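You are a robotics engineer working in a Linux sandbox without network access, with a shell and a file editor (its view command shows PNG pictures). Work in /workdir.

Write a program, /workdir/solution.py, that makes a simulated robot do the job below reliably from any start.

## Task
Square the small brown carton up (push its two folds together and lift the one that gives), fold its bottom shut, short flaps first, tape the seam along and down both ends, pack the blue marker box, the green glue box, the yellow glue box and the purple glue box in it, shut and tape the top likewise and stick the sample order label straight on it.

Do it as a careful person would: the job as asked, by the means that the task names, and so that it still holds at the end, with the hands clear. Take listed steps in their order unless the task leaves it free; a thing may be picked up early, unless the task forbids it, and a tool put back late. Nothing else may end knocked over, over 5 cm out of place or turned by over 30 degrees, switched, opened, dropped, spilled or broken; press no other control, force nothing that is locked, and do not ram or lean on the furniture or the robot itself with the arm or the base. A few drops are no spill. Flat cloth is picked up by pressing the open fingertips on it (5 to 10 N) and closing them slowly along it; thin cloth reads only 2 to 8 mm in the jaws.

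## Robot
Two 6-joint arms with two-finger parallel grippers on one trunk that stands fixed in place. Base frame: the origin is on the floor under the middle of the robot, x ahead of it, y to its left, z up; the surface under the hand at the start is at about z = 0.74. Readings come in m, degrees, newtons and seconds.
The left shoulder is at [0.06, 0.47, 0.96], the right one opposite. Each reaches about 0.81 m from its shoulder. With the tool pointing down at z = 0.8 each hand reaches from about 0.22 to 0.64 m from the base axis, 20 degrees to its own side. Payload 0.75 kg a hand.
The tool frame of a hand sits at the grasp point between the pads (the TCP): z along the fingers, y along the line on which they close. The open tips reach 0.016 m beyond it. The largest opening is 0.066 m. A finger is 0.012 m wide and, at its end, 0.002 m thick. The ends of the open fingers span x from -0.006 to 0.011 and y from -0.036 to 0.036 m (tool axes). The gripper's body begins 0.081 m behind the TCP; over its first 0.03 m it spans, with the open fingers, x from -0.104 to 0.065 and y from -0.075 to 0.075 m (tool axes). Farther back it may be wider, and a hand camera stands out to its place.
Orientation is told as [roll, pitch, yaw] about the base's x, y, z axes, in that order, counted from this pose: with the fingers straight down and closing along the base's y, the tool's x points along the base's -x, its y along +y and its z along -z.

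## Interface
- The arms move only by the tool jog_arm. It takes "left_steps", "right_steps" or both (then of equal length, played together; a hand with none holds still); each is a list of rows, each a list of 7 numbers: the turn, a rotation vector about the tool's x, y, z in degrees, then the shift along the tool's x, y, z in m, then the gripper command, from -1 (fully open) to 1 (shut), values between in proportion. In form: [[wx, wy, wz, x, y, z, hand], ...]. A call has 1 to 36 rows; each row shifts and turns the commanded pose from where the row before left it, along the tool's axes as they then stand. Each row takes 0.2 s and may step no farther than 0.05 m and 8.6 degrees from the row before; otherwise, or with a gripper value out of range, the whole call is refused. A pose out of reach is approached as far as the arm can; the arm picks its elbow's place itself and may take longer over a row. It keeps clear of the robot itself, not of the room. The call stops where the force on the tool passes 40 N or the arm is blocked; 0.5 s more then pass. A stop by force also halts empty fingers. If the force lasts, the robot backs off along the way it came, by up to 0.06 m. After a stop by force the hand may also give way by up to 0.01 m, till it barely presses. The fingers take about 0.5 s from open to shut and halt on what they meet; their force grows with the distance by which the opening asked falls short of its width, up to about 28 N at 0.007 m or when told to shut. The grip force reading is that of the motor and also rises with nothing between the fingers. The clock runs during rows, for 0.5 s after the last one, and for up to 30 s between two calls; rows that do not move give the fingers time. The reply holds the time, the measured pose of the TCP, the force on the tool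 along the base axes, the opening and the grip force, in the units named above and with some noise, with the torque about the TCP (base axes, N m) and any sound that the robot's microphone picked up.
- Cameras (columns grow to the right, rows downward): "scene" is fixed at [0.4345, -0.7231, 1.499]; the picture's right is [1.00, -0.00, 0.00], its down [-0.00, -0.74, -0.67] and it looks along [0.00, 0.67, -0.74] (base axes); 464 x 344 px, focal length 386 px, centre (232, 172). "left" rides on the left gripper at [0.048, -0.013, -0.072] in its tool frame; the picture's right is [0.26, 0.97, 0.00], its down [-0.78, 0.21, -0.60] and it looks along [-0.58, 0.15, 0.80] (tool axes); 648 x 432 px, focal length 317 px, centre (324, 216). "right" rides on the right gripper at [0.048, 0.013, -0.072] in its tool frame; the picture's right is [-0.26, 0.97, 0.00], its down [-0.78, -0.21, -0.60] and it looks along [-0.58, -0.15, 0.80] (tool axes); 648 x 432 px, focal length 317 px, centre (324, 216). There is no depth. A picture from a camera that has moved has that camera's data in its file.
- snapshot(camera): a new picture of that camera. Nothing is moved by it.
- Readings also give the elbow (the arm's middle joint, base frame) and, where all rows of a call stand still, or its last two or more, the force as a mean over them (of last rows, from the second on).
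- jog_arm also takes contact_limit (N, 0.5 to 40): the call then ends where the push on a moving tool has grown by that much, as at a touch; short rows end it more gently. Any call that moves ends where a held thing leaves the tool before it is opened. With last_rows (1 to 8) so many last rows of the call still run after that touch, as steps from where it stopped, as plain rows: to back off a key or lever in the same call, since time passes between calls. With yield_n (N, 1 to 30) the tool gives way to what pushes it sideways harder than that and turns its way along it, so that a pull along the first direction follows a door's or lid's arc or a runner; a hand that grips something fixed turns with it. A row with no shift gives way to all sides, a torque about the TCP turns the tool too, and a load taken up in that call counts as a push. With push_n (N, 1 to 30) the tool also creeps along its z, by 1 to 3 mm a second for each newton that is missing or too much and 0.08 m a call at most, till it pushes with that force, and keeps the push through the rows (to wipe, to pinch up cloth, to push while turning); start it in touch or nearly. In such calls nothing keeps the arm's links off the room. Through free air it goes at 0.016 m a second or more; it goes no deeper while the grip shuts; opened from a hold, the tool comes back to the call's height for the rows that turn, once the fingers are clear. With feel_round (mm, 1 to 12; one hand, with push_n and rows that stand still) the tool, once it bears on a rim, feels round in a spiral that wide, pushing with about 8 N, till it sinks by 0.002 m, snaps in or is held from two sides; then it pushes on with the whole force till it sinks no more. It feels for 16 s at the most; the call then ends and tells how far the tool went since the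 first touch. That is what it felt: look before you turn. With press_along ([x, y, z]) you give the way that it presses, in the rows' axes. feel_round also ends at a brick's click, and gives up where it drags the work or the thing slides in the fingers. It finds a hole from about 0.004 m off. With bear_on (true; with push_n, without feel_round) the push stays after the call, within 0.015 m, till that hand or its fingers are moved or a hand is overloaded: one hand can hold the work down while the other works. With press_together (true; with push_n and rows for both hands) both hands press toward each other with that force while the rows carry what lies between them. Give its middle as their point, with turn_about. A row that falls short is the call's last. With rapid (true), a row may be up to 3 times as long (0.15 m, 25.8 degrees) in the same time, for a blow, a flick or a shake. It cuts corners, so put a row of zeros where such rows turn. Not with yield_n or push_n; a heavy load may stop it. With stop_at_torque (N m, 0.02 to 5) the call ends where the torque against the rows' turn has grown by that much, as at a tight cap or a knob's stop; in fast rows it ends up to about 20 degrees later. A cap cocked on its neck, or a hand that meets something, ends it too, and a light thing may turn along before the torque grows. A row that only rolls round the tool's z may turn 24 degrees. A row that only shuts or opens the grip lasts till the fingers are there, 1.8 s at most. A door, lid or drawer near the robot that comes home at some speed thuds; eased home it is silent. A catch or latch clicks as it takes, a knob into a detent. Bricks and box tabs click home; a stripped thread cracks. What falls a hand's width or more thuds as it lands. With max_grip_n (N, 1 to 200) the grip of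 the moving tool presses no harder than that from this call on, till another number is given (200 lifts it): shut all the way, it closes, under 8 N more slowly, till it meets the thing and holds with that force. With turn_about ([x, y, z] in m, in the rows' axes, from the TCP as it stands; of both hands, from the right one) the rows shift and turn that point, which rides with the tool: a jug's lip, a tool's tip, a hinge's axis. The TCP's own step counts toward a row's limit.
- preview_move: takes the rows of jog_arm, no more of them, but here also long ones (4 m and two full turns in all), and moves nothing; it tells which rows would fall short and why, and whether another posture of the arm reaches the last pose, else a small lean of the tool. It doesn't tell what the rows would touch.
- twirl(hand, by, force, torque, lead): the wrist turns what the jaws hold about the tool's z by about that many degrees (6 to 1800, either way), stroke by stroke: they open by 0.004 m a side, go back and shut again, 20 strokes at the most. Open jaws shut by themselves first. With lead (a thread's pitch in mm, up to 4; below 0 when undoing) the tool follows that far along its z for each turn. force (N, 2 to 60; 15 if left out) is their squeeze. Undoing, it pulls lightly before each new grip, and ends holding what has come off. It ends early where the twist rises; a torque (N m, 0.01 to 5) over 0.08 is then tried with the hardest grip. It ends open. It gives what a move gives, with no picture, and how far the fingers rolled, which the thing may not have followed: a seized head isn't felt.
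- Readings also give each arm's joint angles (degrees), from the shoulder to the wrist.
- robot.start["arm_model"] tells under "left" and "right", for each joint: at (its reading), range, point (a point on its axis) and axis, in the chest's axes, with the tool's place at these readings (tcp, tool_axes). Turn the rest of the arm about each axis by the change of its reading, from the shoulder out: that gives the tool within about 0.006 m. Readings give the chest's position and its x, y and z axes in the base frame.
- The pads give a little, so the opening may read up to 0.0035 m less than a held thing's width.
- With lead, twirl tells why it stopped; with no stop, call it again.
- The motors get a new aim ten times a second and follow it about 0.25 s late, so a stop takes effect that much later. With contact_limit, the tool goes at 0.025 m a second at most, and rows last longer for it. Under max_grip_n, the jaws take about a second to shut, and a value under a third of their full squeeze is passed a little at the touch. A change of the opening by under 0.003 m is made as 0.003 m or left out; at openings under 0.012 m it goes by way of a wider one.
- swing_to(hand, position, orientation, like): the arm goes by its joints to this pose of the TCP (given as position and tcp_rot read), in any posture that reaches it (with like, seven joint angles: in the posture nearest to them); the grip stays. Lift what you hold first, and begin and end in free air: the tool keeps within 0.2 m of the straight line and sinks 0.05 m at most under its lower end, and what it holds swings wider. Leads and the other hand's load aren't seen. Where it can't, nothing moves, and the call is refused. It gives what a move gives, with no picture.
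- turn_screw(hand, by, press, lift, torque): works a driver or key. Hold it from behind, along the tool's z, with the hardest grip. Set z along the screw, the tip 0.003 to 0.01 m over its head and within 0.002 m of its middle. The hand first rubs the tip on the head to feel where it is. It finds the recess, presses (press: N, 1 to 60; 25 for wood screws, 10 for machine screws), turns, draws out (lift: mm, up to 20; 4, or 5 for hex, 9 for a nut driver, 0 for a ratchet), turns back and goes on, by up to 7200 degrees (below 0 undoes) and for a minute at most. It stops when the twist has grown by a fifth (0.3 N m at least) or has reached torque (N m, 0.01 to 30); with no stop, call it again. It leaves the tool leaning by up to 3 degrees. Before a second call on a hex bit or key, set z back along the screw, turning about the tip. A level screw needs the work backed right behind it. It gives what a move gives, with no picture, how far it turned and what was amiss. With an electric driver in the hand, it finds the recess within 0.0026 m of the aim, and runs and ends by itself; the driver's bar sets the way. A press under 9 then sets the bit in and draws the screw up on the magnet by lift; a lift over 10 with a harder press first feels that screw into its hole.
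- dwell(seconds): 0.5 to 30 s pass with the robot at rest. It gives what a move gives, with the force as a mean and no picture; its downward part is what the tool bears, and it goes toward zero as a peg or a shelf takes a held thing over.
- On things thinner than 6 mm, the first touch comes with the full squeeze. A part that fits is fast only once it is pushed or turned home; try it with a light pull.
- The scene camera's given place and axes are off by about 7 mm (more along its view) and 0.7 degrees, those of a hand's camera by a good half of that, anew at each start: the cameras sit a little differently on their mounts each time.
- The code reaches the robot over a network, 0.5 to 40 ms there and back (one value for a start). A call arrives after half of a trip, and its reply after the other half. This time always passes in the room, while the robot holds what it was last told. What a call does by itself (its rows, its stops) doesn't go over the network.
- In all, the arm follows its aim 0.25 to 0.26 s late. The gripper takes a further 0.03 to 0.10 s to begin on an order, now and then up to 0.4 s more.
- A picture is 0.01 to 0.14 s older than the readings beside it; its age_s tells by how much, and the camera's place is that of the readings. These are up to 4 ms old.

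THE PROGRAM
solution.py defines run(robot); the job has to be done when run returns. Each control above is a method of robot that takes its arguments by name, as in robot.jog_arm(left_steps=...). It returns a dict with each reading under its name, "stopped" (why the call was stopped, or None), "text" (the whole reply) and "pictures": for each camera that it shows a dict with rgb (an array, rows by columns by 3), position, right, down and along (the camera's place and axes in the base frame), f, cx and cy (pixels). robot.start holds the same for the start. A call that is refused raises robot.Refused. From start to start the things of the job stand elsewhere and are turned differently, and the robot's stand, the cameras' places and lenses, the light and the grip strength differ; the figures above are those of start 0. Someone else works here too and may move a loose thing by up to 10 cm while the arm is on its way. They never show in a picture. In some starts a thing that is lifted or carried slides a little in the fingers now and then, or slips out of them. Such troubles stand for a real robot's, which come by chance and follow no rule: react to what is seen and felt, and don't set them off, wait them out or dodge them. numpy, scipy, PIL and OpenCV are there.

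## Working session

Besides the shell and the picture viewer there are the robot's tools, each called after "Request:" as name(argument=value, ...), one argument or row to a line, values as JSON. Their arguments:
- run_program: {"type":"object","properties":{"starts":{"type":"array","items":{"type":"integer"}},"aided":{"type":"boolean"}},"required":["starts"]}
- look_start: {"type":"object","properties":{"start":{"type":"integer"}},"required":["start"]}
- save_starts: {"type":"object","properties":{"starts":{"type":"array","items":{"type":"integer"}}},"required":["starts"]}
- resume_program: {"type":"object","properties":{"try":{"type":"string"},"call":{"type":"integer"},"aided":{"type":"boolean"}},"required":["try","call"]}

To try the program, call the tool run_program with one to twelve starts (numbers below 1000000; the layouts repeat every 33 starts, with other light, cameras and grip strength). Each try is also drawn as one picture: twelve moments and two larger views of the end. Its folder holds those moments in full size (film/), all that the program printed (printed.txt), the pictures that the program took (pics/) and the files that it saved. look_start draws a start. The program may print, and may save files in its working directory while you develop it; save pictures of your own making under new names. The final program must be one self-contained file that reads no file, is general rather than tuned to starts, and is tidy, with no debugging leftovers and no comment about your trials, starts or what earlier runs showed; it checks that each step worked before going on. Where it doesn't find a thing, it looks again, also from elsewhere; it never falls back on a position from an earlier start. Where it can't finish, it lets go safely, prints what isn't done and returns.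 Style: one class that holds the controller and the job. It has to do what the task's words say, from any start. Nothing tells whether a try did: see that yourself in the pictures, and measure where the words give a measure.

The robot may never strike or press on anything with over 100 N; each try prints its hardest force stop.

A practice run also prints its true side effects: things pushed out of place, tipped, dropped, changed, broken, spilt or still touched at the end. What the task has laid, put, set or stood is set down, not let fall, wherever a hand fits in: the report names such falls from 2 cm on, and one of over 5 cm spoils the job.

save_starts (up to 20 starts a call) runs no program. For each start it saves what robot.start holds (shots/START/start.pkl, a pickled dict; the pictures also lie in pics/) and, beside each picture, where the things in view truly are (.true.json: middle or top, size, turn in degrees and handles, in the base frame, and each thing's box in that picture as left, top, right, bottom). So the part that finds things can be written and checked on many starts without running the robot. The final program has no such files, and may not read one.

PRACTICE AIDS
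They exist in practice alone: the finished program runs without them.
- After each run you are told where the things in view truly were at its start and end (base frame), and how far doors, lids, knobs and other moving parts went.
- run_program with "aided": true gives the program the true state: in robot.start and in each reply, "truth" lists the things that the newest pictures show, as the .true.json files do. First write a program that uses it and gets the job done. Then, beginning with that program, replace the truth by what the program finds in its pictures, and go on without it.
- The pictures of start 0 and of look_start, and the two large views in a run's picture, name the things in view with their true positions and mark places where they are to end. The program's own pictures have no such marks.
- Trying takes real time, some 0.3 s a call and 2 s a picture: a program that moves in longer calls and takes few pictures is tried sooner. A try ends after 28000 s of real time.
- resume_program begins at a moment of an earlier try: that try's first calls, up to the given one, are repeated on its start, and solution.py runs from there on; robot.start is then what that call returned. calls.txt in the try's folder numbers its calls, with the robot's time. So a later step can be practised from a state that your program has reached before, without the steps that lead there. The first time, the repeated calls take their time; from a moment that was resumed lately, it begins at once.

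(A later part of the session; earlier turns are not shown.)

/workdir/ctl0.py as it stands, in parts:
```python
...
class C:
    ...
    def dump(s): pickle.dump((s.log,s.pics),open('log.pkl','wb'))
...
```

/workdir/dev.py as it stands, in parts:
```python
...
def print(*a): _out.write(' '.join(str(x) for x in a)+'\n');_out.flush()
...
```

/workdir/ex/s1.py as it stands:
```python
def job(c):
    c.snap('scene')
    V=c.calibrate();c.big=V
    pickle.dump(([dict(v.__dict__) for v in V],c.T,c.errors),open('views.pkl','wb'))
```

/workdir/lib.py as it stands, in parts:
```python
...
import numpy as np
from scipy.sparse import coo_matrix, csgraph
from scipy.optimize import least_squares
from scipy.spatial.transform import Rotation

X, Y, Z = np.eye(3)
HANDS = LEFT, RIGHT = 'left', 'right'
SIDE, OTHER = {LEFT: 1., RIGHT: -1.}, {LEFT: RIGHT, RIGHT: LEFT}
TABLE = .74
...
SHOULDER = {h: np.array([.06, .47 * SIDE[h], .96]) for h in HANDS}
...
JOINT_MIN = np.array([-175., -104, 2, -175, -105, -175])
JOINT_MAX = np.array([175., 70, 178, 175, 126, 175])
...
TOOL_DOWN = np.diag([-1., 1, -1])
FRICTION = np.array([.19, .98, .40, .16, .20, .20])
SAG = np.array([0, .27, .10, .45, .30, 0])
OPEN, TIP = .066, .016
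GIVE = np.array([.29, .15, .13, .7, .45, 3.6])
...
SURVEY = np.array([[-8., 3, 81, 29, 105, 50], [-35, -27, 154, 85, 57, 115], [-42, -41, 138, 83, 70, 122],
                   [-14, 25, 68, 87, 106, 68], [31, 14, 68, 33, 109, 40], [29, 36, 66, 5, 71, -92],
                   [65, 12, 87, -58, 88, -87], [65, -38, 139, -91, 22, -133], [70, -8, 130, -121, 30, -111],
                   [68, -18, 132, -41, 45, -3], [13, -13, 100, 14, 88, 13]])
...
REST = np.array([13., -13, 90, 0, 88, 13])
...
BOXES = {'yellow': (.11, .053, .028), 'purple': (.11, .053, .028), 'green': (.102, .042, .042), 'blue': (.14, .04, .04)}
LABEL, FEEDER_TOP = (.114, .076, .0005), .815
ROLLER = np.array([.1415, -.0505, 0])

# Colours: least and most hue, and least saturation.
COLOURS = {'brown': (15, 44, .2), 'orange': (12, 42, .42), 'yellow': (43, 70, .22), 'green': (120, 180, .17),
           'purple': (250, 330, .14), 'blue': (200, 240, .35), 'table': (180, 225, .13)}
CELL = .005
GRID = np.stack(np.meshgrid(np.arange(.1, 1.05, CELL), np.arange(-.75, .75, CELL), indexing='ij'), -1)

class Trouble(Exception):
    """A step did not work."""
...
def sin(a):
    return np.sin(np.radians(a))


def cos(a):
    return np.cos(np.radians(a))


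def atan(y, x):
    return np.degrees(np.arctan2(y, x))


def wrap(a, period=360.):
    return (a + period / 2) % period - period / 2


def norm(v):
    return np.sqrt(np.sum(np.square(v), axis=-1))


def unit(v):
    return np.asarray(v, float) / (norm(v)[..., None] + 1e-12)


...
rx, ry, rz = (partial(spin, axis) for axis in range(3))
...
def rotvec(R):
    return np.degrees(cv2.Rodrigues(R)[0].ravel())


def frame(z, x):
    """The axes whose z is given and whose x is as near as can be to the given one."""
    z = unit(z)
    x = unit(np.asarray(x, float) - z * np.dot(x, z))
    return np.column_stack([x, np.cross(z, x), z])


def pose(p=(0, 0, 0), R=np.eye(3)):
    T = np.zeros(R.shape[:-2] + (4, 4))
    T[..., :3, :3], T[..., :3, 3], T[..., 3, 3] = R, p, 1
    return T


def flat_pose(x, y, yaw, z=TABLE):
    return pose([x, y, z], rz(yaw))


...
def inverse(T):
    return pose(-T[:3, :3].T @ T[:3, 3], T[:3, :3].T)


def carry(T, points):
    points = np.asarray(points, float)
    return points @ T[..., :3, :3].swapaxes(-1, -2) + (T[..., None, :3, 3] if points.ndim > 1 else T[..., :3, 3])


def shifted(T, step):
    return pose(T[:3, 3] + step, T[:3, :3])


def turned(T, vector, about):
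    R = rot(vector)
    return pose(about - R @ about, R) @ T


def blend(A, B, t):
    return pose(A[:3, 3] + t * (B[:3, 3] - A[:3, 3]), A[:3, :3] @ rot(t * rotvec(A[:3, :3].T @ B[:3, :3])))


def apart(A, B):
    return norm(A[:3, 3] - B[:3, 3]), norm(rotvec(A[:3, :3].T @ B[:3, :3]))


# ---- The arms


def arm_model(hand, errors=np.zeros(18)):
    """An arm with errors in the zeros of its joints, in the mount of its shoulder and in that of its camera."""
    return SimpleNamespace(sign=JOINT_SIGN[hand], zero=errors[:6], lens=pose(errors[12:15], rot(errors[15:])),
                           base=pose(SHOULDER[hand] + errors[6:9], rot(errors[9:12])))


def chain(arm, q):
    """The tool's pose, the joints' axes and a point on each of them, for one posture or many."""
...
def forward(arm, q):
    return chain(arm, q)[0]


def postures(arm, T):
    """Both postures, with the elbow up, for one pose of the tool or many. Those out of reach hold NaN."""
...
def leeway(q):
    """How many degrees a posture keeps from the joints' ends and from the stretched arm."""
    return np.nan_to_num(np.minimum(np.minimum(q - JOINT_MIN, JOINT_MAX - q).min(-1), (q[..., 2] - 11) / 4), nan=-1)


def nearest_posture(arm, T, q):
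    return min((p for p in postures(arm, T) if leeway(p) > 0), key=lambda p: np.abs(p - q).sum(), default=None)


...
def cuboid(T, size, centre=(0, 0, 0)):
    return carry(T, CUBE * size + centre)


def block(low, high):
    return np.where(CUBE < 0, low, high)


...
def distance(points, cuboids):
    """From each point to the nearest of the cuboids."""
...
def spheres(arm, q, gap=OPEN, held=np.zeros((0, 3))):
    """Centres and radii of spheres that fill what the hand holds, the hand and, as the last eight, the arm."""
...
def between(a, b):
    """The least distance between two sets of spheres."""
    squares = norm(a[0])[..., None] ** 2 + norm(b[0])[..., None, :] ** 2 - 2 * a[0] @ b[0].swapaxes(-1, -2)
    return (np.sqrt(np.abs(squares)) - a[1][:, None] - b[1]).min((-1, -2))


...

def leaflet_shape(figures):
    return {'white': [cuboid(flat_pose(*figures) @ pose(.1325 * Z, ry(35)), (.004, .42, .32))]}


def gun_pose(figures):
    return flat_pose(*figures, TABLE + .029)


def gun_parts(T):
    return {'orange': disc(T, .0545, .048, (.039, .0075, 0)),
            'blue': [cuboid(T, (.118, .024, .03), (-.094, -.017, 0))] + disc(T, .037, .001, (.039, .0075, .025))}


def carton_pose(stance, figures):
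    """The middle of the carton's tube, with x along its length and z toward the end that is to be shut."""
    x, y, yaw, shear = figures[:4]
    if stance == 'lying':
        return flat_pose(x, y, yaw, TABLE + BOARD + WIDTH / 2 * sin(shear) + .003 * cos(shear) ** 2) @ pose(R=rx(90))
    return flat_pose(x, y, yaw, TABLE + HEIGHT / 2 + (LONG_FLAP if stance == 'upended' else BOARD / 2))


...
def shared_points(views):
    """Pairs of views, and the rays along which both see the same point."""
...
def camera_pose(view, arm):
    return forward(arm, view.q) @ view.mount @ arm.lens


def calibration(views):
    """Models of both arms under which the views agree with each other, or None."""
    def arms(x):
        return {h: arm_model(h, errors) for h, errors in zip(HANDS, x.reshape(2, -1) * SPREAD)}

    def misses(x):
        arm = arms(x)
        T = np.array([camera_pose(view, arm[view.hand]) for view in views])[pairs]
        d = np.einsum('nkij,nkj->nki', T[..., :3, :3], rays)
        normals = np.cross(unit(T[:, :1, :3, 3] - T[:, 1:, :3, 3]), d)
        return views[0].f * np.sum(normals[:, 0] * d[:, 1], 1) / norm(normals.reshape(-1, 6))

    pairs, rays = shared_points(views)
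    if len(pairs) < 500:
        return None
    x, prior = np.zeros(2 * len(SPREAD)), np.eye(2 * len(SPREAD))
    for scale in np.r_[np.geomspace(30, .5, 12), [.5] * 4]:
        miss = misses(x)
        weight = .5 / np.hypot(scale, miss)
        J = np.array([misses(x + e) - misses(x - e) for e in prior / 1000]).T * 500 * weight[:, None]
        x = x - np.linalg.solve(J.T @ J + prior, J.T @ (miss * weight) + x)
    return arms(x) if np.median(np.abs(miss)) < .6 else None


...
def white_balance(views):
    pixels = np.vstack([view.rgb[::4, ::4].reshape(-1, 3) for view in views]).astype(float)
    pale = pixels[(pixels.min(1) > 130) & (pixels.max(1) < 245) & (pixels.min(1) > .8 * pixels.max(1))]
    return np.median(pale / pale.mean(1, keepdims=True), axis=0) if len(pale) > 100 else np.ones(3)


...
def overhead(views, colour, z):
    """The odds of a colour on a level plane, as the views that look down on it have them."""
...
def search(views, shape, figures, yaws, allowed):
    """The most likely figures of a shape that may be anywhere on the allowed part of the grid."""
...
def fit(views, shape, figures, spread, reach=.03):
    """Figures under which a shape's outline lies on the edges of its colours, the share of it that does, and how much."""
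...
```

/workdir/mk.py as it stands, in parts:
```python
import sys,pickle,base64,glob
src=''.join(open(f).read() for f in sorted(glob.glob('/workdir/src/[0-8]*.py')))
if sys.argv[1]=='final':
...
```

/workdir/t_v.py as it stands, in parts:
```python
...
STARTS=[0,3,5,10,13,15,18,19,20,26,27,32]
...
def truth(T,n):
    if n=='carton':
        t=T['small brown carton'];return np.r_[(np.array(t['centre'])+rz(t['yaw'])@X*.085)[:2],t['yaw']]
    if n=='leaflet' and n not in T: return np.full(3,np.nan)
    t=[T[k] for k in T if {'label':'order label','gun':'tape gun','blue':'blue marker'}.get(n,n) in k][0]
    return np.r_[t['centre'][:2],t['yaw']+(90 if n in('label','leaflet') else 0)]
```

```bash
cd /workdir && cp -r src old/src_0930 && python3 - <<'E'
import re
def sub(f,a,b):
    s=open(f).read();assert a in s,(f,a);open(f,'w').write(s.replace(a,b,1))
sub('src/05_math.py','''# ---- The arms
''','''def pointing(way, tilt):
    """The tool's axes when it points down, tilted toward a level direction, with the camera underneath."""
    return frame(way * sin(tilt) - Z * cos(tilt), -way * cos(tilt) - Z * sin(tilt))


def tips(p, R):
    """The tool's pose with the ends of its fingers at a point."""
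    return pose(p - R[:, 2] * TIP, R)


def corner(p, R):
    """The tool's pose with the front corners of its fingers at a point."""
    return tips(p + R[:, 0] * .006, R)


# ---- The arms
''')
sub('src/06_solid.py','''def leaflet_shape(figures):
    return {'white': [cuboid(flat_pose(*figures) @ pose(.1325 * Z, ry(35)), (.004, .42, .32))]}


''','')
sub('src/06_solid.py','''def carton_pose(''','''def gun_shape(figures):
    return gun_parts(gun_pose(figures))


def gun_solids(T):
    return [cuboid(T, (.12, .024, .03), (-.094, -.017, 0)), cuboid(T, (.11, .11, .058), (.039, .0075, 0)),
            cuboid(T, (.075, .06, .058), (.118, -.033, 0))]


def leaflet_solids(points):
    """The leaflet leans back by 35 degrees behind the work. It is placed by the points that were seen on it."""
    x, y, z = points[(np.abs(points - (.8, 0, .91)) < (.25, .6, .08)).all(1)].T
    if len(x) < 20:
        return [block([.62, -.4, 0], [2, .4, 1.02])]
    foot = x - (z - TABLE) * sin(35) / cos(35)
    line = least_squares(lambda c: c[0] + c[1] * y - foot, [np.median(foot), 0], loss='cauchy', f_scale=.005)
    middle = np.percentile(y[np.abs(line.fun) <= np.median(np.abs(line.fun))], [1, 99]).mean()
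    return [cuboid(flat_pose(line.x @ [1, middle], middle, -atan(line.x[1], 1)) @ pose(R=ry(35)), (.03, .5, .34), (.01, 0, .17))]


def carton_pose(''')
sub('src/07_calibration.py','def calibration(views):','def calibration(views, pairs, rays):')
sub('src/07_calibration.py','''    pairs, rays = shared_points(views)
''','')
open('src/07_calibration.py','a').write('''

def triangulated(views, pairs, rays):
    """The points in the room that pairs of views agree on."""
    T = np.array([view.pose for view in views])[pairs]
    d, eyes = np.einsum('nkij,nkj->nki', T[..., :3, :3], rays), T[..., :3, 3]
    across = np.eye(3) - d[..., None] * d[..., None, :]
    points = np.einsum('nij,nkjl,nkl->ni', np.linalg.pinv(across.sum(1)), across, eyes)
    miss = norm(np.einsum('nkij,nkj->nki', across, points[:, None] - eyes)).sum(1)
    return points[(miss < .002) & (norm(np.cross(d[:, 0], d[:, 1])) > .25)]
''')
open('src/08_vision.py','a').write('''

def levelling(views, things):
    """The small motion of the whole picture of the room that puts things, given as shape and figures, on the table."""
    def raised(shape, f):
        return {colour: np.array(parts) + f[3] * Z for colour, parts in shape(f[:3]).items()}

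    fits = [fit(views, partial(raised, shape), np.r_[figures, 0], np.array([.05, .05, 20, .01]), .015) for shape, figures in things]
    x, y, _, z = np.array([f.figures for f in fits]).T
    doubt = np.array([.0008 + f.doubt[3] for f in fits])
    height, along, across = np.linalg.lstsq(np.vstack([np.c_[np.ones(len(x)), x - .45, y] / doubt[:, None], np.diag([0, 200, 100])]),
                                            np.r_[z / doubt, 0, 0, 0], rcond=None)[0]
    return turned(pose(-height * Z), np.degrees([-across, along, 0]), np.array([.45, 0, TABLE]))
''')
E
cat > src/10_motion.py <<'E'


class Packer:
    """The controller and the job."""

    def __init__(self, robot):
        self.robot = robot
        self.reply = robot.start
        self.heard = ''
        self.random = np.random.default_rng(0)

        # The arms: their models, what they were told, and what they hold and push.
        self.nominal = {h: arm_model(h) for h in HANDS}
        self.arm = dict(self.nominal)
        self.aim = {h: self.read(h) for h in HANDS}
        self.adrift = {h: True for h in HANDS}
        self.goal = {h: self.joints(h) for h in HANDS}
        self.lead = {h: np.zeros(6) for h in HANDS}
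        self.trim = {h: np.zeros(6) for h in HANDS}
        self.gap = {h: OPEN for h in HANDS}
        self.push = {h: np.zeros(3) for h in HANDS}
        self.held = {h: None for h in HANDS}

        # Planning: whether the motions are only thought through, the wrists' postures and what may be touched.
        self.rehearsal = False
        self.flip = {}
        self.touching = ()

        # The room: the figures of the things, and the cuboids that fill them and the furniture.
        self.white, self.mount = {}, {}
        self.stance = 'lying'
        self.place = {}
        self.world = {'table': [block([-1, -2, 0], [2, 2, TABLE])], 'stand': [block([-1, -1, 0], [.2, 1, .83])],
                      'leaflet': leaflet_solids(np.zeros((0, 3)))}
        self.table = None

    # ---- Readings and motion

    def call(self, name, **arguments):
        if self.rehearsal:
            return None
        reply = getattr(self.robot, name)(**arguments)
        self.heard += ''.join(line for line in reply['text'].splitlines() if line.startswith('heard'))
        if 'left_position' in reply:
            self.reply = reply
        return reply

    def expect(self, good, trouble):
        if not (good or self.rehearsal):
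            raise Trouble(trouble)

    def read(self, hand):
        R = Rotation.from_euler('xyz', self.reply[hand + '_tcp_rot'], degrees=True).as_matrix() @ TOOL_DOWN
        return pose(self.reply[hand + '_position'], R)

    def joints(self, hand):
        return np.delete(self.reply[hand + '_joint angles'], 2)

    def target(self, hand):
        return forward(self.arm[hand], self.goal[hand])

    def tool(self, hand):
        """Where the tool truly is."""
        if self.rehearsal:
            return self.target(hand)
        q = self.joints(hand)
        return forward(self.arm[hand], q) @ inverse(forward(self.nominal[hand], q)) @ self.read(hand)

    def opening(self, hand):
        return self.reply[hand + '_finger_gap']

    def command(self, hand):
        """The pose to ask for so that the arm gets to its goal despite friction, sag and load, and pushes as it should."""
        T, axes, origins = chain(self.arm[hand], self.goal[hand])
        held = self.held[hand] or EMPTY
        own, load, pushing = (np.sum(axes * np.cross(point - origins, force), axis=1) for point, force in (
            (origins[3] + .08 * T[:3, 2], 9.81 * Z), (carry(T, held.points.mean(0)), 9.81 * held.mass * Z),
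            (carry(T, held.tip), self.push[hand])))
        q = self.goal[hand] + FRICTION * self.lead[hand] + self.trim[hand]
        return forward(self.nominal[hand], np.clip(q + SAG * own + GIVE * (load + pushing), JOINT_MIN + .1, JOINT_MAX - .1))

    def play(self, paths, hold=1, gaps=None, pushes=None, **options):
        """Follow lists of joint angles, one for each row, while the openings and the pushes go over to new ones."""
        if self.rehearsal:
            return self.imagine(paths, gaps or {})
        count = max(len(p) for p in paths.values()) + hold
        gaps = {h: (self.gap[h], (gaps or {}).get(h, self.gap[h])) for h in paths}
        pushes = {h: (self.push[h], (pushes or {}).get(h, self.push[h])) for h in paths}
        for first in range(0, count, 36):
            steps = {}
            for hand, path in paths.items():
                rows = steps[hand + '_steps'] = []
                for k in range(first, min(first + 36, count)):
                    q = path[min(k, len(path) - 1)]
                    step, self.goal[hand] = q - self.goal[hand], q
                    share = min(1, (k + 1) / len(path))
                    self.gap[hand], self.push[hand] = (a + share * (b - a) for a, b in (gaps[hand], pushes[hand]))
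                    self.lead[hand] = np.clip(self.lead[hand] + step / .06, -1, 1)
                    self.trim[hand] = self.trim[hand] * np.exp(-np.abs(step).max() / 15)
                    aim = self.command(hand)
                    far, turn = apart(self.aim[hand], aim)
                    aim = blend(self.aim[hand], aim, 1 / max(1, far / .0495, turn / 8.5))
                    row, self.aim[hand] = inverse(self.aim[hand]) @ aim, aim
                    shut = float(np.clip(1 - 2 * self.gap[hand] / OPEN, -1, 1))
                    rows.append([*rotvec(row[:3, :3]).tolist(), *row[:3, 3].tolist(), shut])
            stopped = self.call('jog_arm', **steps, **options)['stopped']
            if stopped:
                for hand in paths:
                    self.adopt(hand)
                raise Trouble(stopped)
        return None

    def adopt(self, hand):
        """After a stop, go on from where the arm has got to."""
        self.goal[hand], self.lead[hand], self.trim[hand] = self.joints(hand), np.zeros(6), np.zeros(6)
        self.push[hand], self.adrift[hand] = np.zeros(3), True
        self.aim[hand] = self.command(hand)

    def move(self, *marks, speed=.12, turn=30., **options):
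        """Take the tools along straight lines through marks, each of which has a pose for one hand or both."""
        poses = {h: [self.target(h)] for h in HANDS if any(h in mark for mark in marks)}
        for mark in marks:
            legs = {h: (way[-1], mark.get(h, way[-1])) for h, way in poses.items()}
            seconds = max(max(far / speed, angle / turn) for far, angle in (apart(*leg) for leg in legs.values()))
            rows = int(seconds / .2 - 1e-6) + 1
            for hand, way in poses.items():
                way += [blend(*legs[hand], (k + 1) / rows) for k in range(rows)]
        paths = {}
        for hand, way in poses.items():
            path = min(postures(self.arm[hand], np.array(way)), key=lambda q: np.abs(q[0] - self.goal[hand]).sum())
            if leeway(path[1:]).min() < 0 or np.abs(np.diff(path, axis=0)).max() > 30:
                raise Trouble(f'the {hand} arm cannot follow its way')
            paths[hand] = path[1:]
        self.play(paths, **options)

    def shift(self, steps, **options):
        self.move({h: shifted(self.target(h), step) for h, step in steps.items()}, **options)

    def sweep(self, ways):
        """Take the arms through lists of joint angles."""
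        paths = {}
        for hand, way in ways.items():
            paths[hand], start = [], self.goal[hand]
            for end in way:
                marks = forward(self.arm[hand], np.linspace(start, end, 9))
                far, angle = np.max([apart(a, b) for a, b in zip(marks, marks[1:])], axis=0) * 8
                rows = int(max(far / .04, angle / 7.5, np.abs(end - start).max() / 9) * (1.5 if self.held[hand] else 1)) + 1
                paths[hand] += list(np.linspace(start, end, rows + 1)[1:])
                start = end
        self.play(paths)

    def settle(self, *hands, tolerance=.0015):
        """In free air, take out what is left between the goal and the arm."""
        for _ in range(3):
            off = [h for h in hands if apart(self.tool(h), self.target(h))[0] > tolerance]
            if not off:
                return
            for hand in off:
                q = nearest_posture(self.arm[hand], self.tool(hand), self.goal[hand])
                error = self.goal[hand] - (self.joints(hand) if q is None or abs(q[4]) < 15 else q)
                wrong = np.abs(error) > tolerance * np.array([45, 45, 60, 100, 100, 200])
                behind = np.sign(error) == np.sign(self.lead[hand])
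                self.trim[hand] = self.trim[hand] + wrong * error * np.where(behind, 1, .5)
                self.lead[hand] = np.where(wrong, np.sign(error), self.lead[hand])
            self.play({h: [self.goal[h]] for h in off})

    def anchor(self, hand):
        """In free air, make the robot's commanded pose known again."""
        aim = self.command(hand)
        angles = Rotation.from_matrix(aim[:3, :3] @ TOOL_DOWN).as_euler('xyz', degrees=True)
        like = np.insert(self.goal[hand], 2, 0)
        self.call('swing_to', hand=hand, position=aim[:3, 3].tolist(), orientation=angles.tolist(), like=like.tolist())
        self.aim[hand], self.adrift[hand] = aim, False

    def grip(self, gaps, force=200):
        self.play({h: [self.goal[h]] for h in gaps}, hold=5, gaps=gaps, max_grip_n=force)

    def press(self, pushes):
        self.play({h: [self.goal[h]] * 4 for h in pushes}, pushes=pushes)
E
cat > src/20_plan.py <<'E'

    # ---- Planning

    def body(self, hand, q):
        return spheres(self.arm[hand], q, self.gap[hand], (self.held[hand] or EMPTY).points)

    def solids(self, skip=()):
        return [solid for name, solids in self.world.items() if name not in skip for solid in solids]

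    def clearance(self, hand, q, skip=()):
        """How far the arm stays from itself and from the things in the room."""
        centres, radii = self.body(hand, q)
        own = between((centres[..., :-11, :], radii[:-11]), (centres[..., -8:, :], radii[-8:]))
        return np.minimum((distance(centres, self.solids(skip)) - radii).min(-1), own)

    def spacing(self, q):
        """How far the two arms stay from the distance at which the robot would stop them."""
        return between(*(self.body(h, q[h]) for h in HANDS)) - .015

    def imagine(self, paths, gaps):
        """Go through a motion in thought, and object if it comes too near to a joint's end or to anything."""
        count = max(len(path) for path in paths.values())
        q = {h: np.array(paths.get(h, [self.goal[h]])) for h in HANDS}
        q = {h: path[np.minimum(np.arange(count), len(path) - 1)] for h, path in q.items()}
        self.gap.update(gaps)
        for hand in paths:
            if leeway(q[hand]).min() < 2.5 or np.abs(q[hand][:, 4]).min() < 10:
                raise Trouble(f'the {hand} arm would come to its limits')
            if self.clearance(hand, q[hand], self.touching).min() < .001:
                raise Trouble(f'the {hand} arm would touch something')
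            self.goal[hand] = q[hand][-1]
        if self.spacing(q).min() < 0:
            raise Trouble('the arms would meet')

    def feasible(self, action, *variant):
        """Whether an action gets through its rehearsal."""
        state = vars(self)
        self.__dict__ = {key: value.copy() if isinstance(value, dict) else value for key, value in state.items()}
        self.rehearsal = True
        try:
            action(*variant)
            return True
        except Trouble:
            return False
        finally:
            self.__dict__ = state

    def perform(self, action, variants=((),), hands=HANDS, touching=()):
        """Do the first feasible variant of an action, with the wrists either way round."""
        before = self.flip, self.touching
        try:
            for variant, flips in product(variants, product((0, 1), repeat=len(hands))):
                self.flip, self.touching = {**before[0], **dict(zip(hands, flips))}, touching
                if self.feasible(action, *variant):
                    return action(*variant)
            raise Trouble('the arms cannot get at it')
        finally:
            self.flip, self.touching = before

    def reach(self, mark):
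        """Bring the tools to these poses through free air."""
        ends = {h: postures(self.arm[h], T)[self.flip[h]] for h, T in mark.items()}
        if min(leeway(q) for q in ends.values()) < 0:
            raise Trouble('the place is out of reach')
        self.travel(ends)

    def park(self, *hands):
        self.travel({h: REST for h in hands})

    def route(self, hand, end):
        """Joint angles that lead to a posture past everything and the other arm, or None."""
        def room(q):
            return np.minimum(self.clearance(hand, q), self.spacing({**self.goal, hand: q}))

        def free(a, b):
            q = np.linspace(a, b, int(np.abs(b - a).max() / 2) + 2)
            return (room(q) > np.minimum(.025, (at_ends + norm(q[:, None] - ends) / 2000).min(1) - .003)).all()

        arm, ends = self.arm[hand], np.array([self.goal[hand], end])
        at_ends = room(ends)
        if free(*ends):
            return [end]
        lifted = [nearest_posture(arm, shifted(T, far * way), q) for q, T in zip(ends, forward(arm, ends))
                  for far in (.04, .08, .14, .2) for way in (Z, -T[:3, 2], unit(Z - X + SIDE[hand] * Y))]
        share = np.clip(self.random.uniform(-.3, 1.3, (400, 1)), 0, 1)
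        spread = self.random.normal(size=(400, 6)) * self.random.random((400, 1)) * [35, 25, 25, 40, 30, 40]
        nodes = np.clip(ends[0] + share * (ends[1] - ends[0]) + spread, JOINT_MIN + 4, JOINT_MAX - 4)
        nodes = np.vstack([nodes] + [q for q in lifted if q is not None])
        nodes = np.vstack([ends, nodes[(room(nodes) > .03) & (leeway(nodes) > 3)]])
        cost = norm((nodes[:, None] - nodes) * [1.5, 1.5, 1.2, .7, .7, .5]) ** 1.1 + 15
        for _ in range(600):
            after = csgraph.dijkstra(cost, indices=1, return_predecessors=True)[1]
            path = [0]
            while path[-1] >= 0:
                path.append(after[path[-1]])
            if path[-2] != 1:
                break
            legs = sorted(zip(path, path[1:-1]), key=min)
            blocked = next(((a, b) for a, b in legs if not free(nodes[a], nodes[b])), None)
            if not blocked:
                return list(nodes[path[1:-1]])
            cost[blocked] = cost[blocked[::-1]] = 0
        return None

    def travel(self, ends):
        """Bring one arm or both to these postures through free air. An arm that is in the way goes to rest first."""
        if self.rehearsal:
            return self.imagine({h: [q] for h, q in ends.items()}, {})
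        for _ in range(6):
            todo = [(h, q) for h, q in ends.items() if np.abs(self.goal[h] - q).max() > .01]
            if not todo:
                return None
            aside = [(OTHER[h], REST) for h, _ in todo if np.abs(self.goal[OTHER[h]] - REST).max() > .01]
            ways = ((h, self.route(h, q)) for h, q in todo + aside if self.spacing({**self.goal, h: q}) > -.005)
            hand, way = next((found for found in ways if found[1]), (None, None))
            if not way:
                break
            self.sweep({hand: way})
            if self.adrift[hand] or np.abs(self.joints(hand) - way[-1]).max() > 15:
                self.anchor(hand)
        raise Trouble('there is no free way for the arms')
E
cat > src/30_see.py <<'E'

    # ---- Seeing

    def shape(self, name):
        if name in BOXES:
            return partial(box_shape, name, BOXES[name])
        return {'carton': partial(carton_shape, self.stance), 'gun': gun_shape, 'label': label_shape}[name]

    def note(self, name, figures):
        """Keep where a thing is, and the room that it takes up."""
        self.place[name] = figures = np.array(figures, float)
        if name == 'gun':
            self.world[name] = gun_solids(gun_pose(figures))
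        elif name == 'label':
            self.world['feeder'] = [cuboid(flat_pose(*figures), FEEDER, (.025, 0, FEEDER[2] / 2))]
        if name != 'gun':
            self.world[name], = self.shape(name)(figures).values()

    def picture(self, hand):
        shot = self.call('snapshot', camera=hand)['pictures'][hand]
        told = pose(shot['position'], np.column_stack([shot['right'], shot['down'], shot['along']]))
        self.mount[hand], q = inverse(self.read(hand)) @ told, self.joints(hand)
        view = SimpleNamespace(hand=hand, q=q, mount=inverse(forward(self.nominal[hand], q)) @ told,
                               rgb=np.ascontiguousarray(shot['rgb']), white=self.white.get(hand), odds={},
                               f=shot['f'], centre=np.array([shot['cx'], shot['cy']]) - .5)
        view.pose = camera_pose(view, self.arm[hand])
        return view

    def vantage(self, hand, point, offset):
        """A free posture in which the camera sees a point, clear of the fingers, from about this offset."""
        for nearer in np.arange(0, 1, .1):
            eye = point + offset + nearer * (SHOULDER[hand] + (.2, -.1 * SIDE[hand], .25) - point - offset)
            camera = pose(eye, frame(point - eye, X) @ rz(np.arange(0, 360, 15)) @ rx(-15))
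            q = postures(self.arm[hand], camera @ inverse(self.mount[hand])).reshape(-1, 6)
            q = q[(leeway(q) > 6) & (np.abs(q[:, 4]) > 15)]
            q = q[self.clearance(hand, q) > .04] if len(q) else q
            if len(q):
                return min(q, key=lambda p: np.abs(p - self.goal[hand]).sum() + np.abs(p - REST).sum())
        return REST

    def recognise(self, name, views, within):
        """Find a thing in pictures: where it was last or, failing that, within this distance of there."""
        figures = self.place.get(name, FLAT if name == 'carton' else np.array([.45, 0, 0]))
        spread = np.r_[.03, .03, 15, LOOSENESS[self.stance]][:len(figures)]
        fits = [fit(views, self.shape(name), figures, spread)] if name in self.place else []
        if within and not (fits and fits[0].share > .85 and fits[0].count > 40):
            floor = np.dstack([GRID, np.full(GRID.shape[:2], TABLE + .01)])
            allowed = (norm(GRID - figures[:2]) < within) & (distance(floor, [self.table]) == 0)
            allowed &= distance(floor, self.solids((name, 'table', 'stand') + ('feeder',) * (name == 'label'))) > .01
            yaws = np.arange(-90, 90, 10) + (figures[2] if name == 'carton' else 0)
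            fits.append(fit(views, self.shape(name), search(views, self.shape(name), figures, yaws, allowed), spread))
        best = max(fits, key=lambda f: f.count * f.share ** 2)
        if best.share < .5 or best.count < 25:
            return False
        self.note(name, best.figures)
        return True

    def watch(self, name, hands=HANDS):
        """Look at a thing from the sides, and from elsewhere if it isn't found there."""
        if self.rehearsal:
            return
        views = []
        for offset, within in ((-.08, .26, .33), .15), ((-.2, .15, .4), .3), ((.05, .3, .4), 2):
            point = np.mean(self.world[name], axis=(0, 1))
            self.travel({h: self.vantage(h, point, np.array(offset) * (1, SIDE[h], 1)) for h in hands})
            views += [self.picture(h) for h in hands]
            if self.recognise(name, views, within):
                return
        raise Trouble(f'the {name} is not to be seen')

    def confirm(self, name, *hands):
        """With the hands over a thing, see that it is still there."""
        if not self.rehearsal:
            before = self.place[name]
            seen = self.recognise(name, [self.picture(h) for h in hands], 0)
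            change = self.place[name] - before
            self.expect(seen and norm(change[:2]) < .012 and abs(change[2]) < 6, f'the {name} is not where it was')

    def survey(self):
        """Tour the table with both cameras, work out the arms' errors from what they see, and find the things."""
        tour = SURVEY + self.random.normal(0, 2, SURVEY.shape) * bool(self.white)
        self.travel({h: tour[0] for h in HANDS})
        views = []
        for q in tour:
            self.sweep({h: [q] for h in HANDS})
            views += [self.picture(h) for h in HANDS]
        self.white = {h: white_balance([view for view in views if view.hand == h]) for h in HANDS}
        pairs, rays = shared_points(views)
        arms = calibration(views, pairs, rays)
        self.expect(arms, 'the pictures do not fit together')
        self.arm, self.place = arms, {}
        self.world = {name: self.world[name] for name in ('table', 'stand')}
        for view in views:
            view.white, view.pose = self.white[view.hand], camera_pose(view, arms[view.hand])
        self.world['leaflet'] = leaflet_solids(triangulated(views, pairs, rays))
        self.table = table_top(views)
        for name in 'carton', 'gun', 'label', *BOXES:
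            self.expect(self.recognise(name, views, 2), f'the {name} is not to be seen')
        motion = levelling(views, [(self.shape(name), self.place[name]) for name in ('gun', *BOXES)])
        for hand in HANDS:
            arms[hand].base = motion @ arms[hand].base
        for view in views:
            view.pose = motion @ view.pose
        for name in self.place:
            self.recognise(name, views, 0)
        self.world['beside'] = [block([0, self.table[:, 1].max() + .03, 0], [2, 2, .8])]
E
cat >> src/08_vision.py <<'E'


def table_top(views):
    """A block over that part of the table which holds the things."""
    seen = overhead(views, 'table', TABLE) > .2
    x, y = GRID[:, 0, 0], GRID[0, :, 1]
    near = x[np.argmax(seen[:, np.abs(y + .02) < .57].mean(1) > .2)]
    across = y[seen[(x > near) & (x < .7)].mean(0) > .25]
    return block([near, across.min(initial=-.5), 0], [.8, across.max(initial=.4), 1])
E
python3 - <<'E'
def sub(f,a,b):
    s=open(f).read();assert a in s,(f,a);open(f,'w').write(s.replace(a,b,1))
import os;os.chdir('/workdir')
sub('src/00_head.py',"LABEL, FEEDER_TOP = (.114, .076, .0005), .815\n","LABEL, FEEDER, FEEDER_TOP = (.114, .076, .0005), (.12, .118, .075), .816\n")
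sub('src/00_head.py',"ROLLER = np.array([.1415, -.0505, 0])\n","""ROLLER = np.array([.1415, -.0505, 0])
EMPTY = SimpleNamespace(points=np.zeros((1, 3)), mass=0, tip=TIP * Z)

# The figures of the flat carton, and how far the angles of its walls and flaps may be off in each stance.
FLAT = np.array([.45, 0, -90, 2, 0, 0, 0, 0])
LOOSENESS = {'flat': [.01] * 5, 'lying': [10, 3, 3, 3, 3], 'upended': [3, 15, 15, 15, 15], 'upright': [.5, 15, 15, 15, 15]}
""")
sub('src/00_head.py',"from scipy.sparse import coo_matrix, csgraph\nfrom scipy.optimize import least_squares\n","from scipy.optimize import least_squares\nfrom scipy.sparse import csgraph\n")
sub('src/06_solid.py',"if stance == 'lying':","if stance in ('flat', 'lying'):")
sub('src/10_motion.py',"self.stance = 'lying'","self.stance = 'flat'")
E
python3 mk.py lib; cat > t_s.py <<'E'
from t_v import *
import lib
class F(Packer):
    def __init__(s,V):
        Packer.__init__(s,SimpleNamespace(start={h+k:v for h in HANDS for k,v in(('_tcp_rot',[0,0,0]),('_position',[0,0,0]),('_joint angles',[0]*7))}));s.V=iter(V)
    def travel(s,e): pass
    def sweep(s,e): pass
    def picture(s,h):
        v=next(s.V);v.odds={};v.pose=camera_pose(v,s.arm[h]);return v
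for s in [int(a) for a in sys.argv[1:]] or STARTS:
    V,T,e=load(s);c=F(V);t0=time.time()
    try: c.survey()
    except Trouble as x: print(s,x);continue
    o=f'{s:2d} {c.table[0,0]:.3f} {c.table[0,1]:.2f} {c.table[-1,1]:.2f} '
    for n,f in c.place.items():
        d=f[:3]-truth(T,n);o+=f'|{n[:2]}{d[0]*1e3:3.0f}{d[1]*1e3:3.0f}{wrap(d[2],180):5.1f}'
    L=c.world['leaflet'][0];print(o,L.mean(0),truth(T,'leaflet'),'%.0fs'%(time.time()-t0))
    pickle.dump({k:v for k,v in vars(c).items() if k not in('V','robot')},open(f'/tmp/sv{s}.pkl','wb'))
E
python3 t_s.py
```

```text
 0 0.120 -0.73 0.52 |ca  1  1  0.6|gu  2  4  0.6|la  4  3  0.5|ye  1  4  0.4|pu -0  4  0.7|gr -0  3  0.4|bl  2  4  0.6 [ 0.77 -0.04  0.87] [ 0.8  -0.12 16.  ] 12s
 3 0.130 -0.73 0.52 |ca  2 -4 -0.5|gu  0 -3  0.6|la  2 -3 -0.5|ye  4 -2  0.3|pu  6 -1 -0.0|gr  4 -3 -0.0|bl  6 -3  0.6 [ 0.81 -0.01  0.87] [ 0.82  0.02 -9.  ] 10s
 5 0.185 -0.63 0.62 |ca  1  1  0.1|gu  6  4  1.3|la  4  3  0.7|ye  0  2  0.7|pu -2 -0  1.0|gr  1  3 -0.1|bl -2  4  0.3 [0.79 0.15 0.87] [ 0.81  0.11 12.  ] 12s
10 0.230 -0.74 0.52 |ca -2 -1 -0.7|gu -2 -2 -0.7|la -2 -1 -0.7|ye -1  0 -0.2|pu -1 -1  0.3|gr -1  0 -0.2|bl -0 -1  0.3 [0.79 0.02 0.87] [nan nan nan] 11s
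13 0.290 -0.64 0.62 |ca  8 -3 -0.7|gu  4 -2 -0.9|la  5 -3 -0.5|ye 14 -1 -0.6|pu 14 -2  0.8|gr 14 -2 -0.3|bl 11 -2  0.1 [0.85 0.01 0.87] [nan nan nan] 12s
15 0.280 -0.68 0.57 |ca -0 -2 -0.3|gu -2 -3 -0.0|la -2 -2 -0.5|ye  2 -3  0.3|pu  1 -3  0.0|gr  1 -3  0.1|bl  1 -2 -0.0 [0.84 0.02 0.87] [nan nan nan] 11s
18 0.240 -0.75 0.47 |ca  8 -0  0.0|gu  8 -1  0.2|la  8 -0  0.0|ye  9  2 -0.2|pu  8  2  0.4|gr  8  3  0.7|bl  9  3  0.6 [0.84 0.03 0.87] [nan nan nan] 12s
19 0.330 -0.63 0.62 |ca -2 -1  0.3|gu -1  1  0.5|la -2 -1  0.0|ye -1 -2  0.2|pu -2 -2  0.1|gr -3 -2 -0.4|bl -3 -2 -0.1 [0.89 0.2  0.87] [nan nan nan] 12s
20 0.185 -0.58 0.67 |ca -1 -1  0.3|gu -2  3  0.8|la -0  1 -0.0|ye -3 -1  1.2|pu -2 -1  0.1|gr -2  0  0.1|bl -2  0  0.5 [ 0.7  -0.08  0.87] [ 0.72 -0.06 -8.  ] 12s
26 0.335 -0.73 0.52 |ca  0  0 -0.0|gu  2  1  0.8|la  1  2 -0.3|ye -0  3 -0.2|pu -1  3  0.4|gr -0  4  1.0|bl -1  3  0.4 [ 0.96 -0.06  0.87] [nan nan nan] 13s
27 0.135 -0.74 0.51 |ca  2 -6 -0.5|gu -4 -8  0.5|la -1 -8 -0.6|ye  5 -7 -0.6|pu  5 -4 -0.8|gr  5 -7 -0.8|bl  7 -6 -0.8 [0.76 0.05 0.87] [nan nan nan] 13s
32 0.235 -0.64 0.62 |ca  5 -1 -0.1|gu  2 -1  0.0|la  4 -2 -0.9|ye  6  0  0.3|pu  7  1  0.3|gr  7 -0  0.2|bl  7 -0 -0.3 [0.78 0.1  0.87] [0.79 0.08 3.  ] 12s
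```

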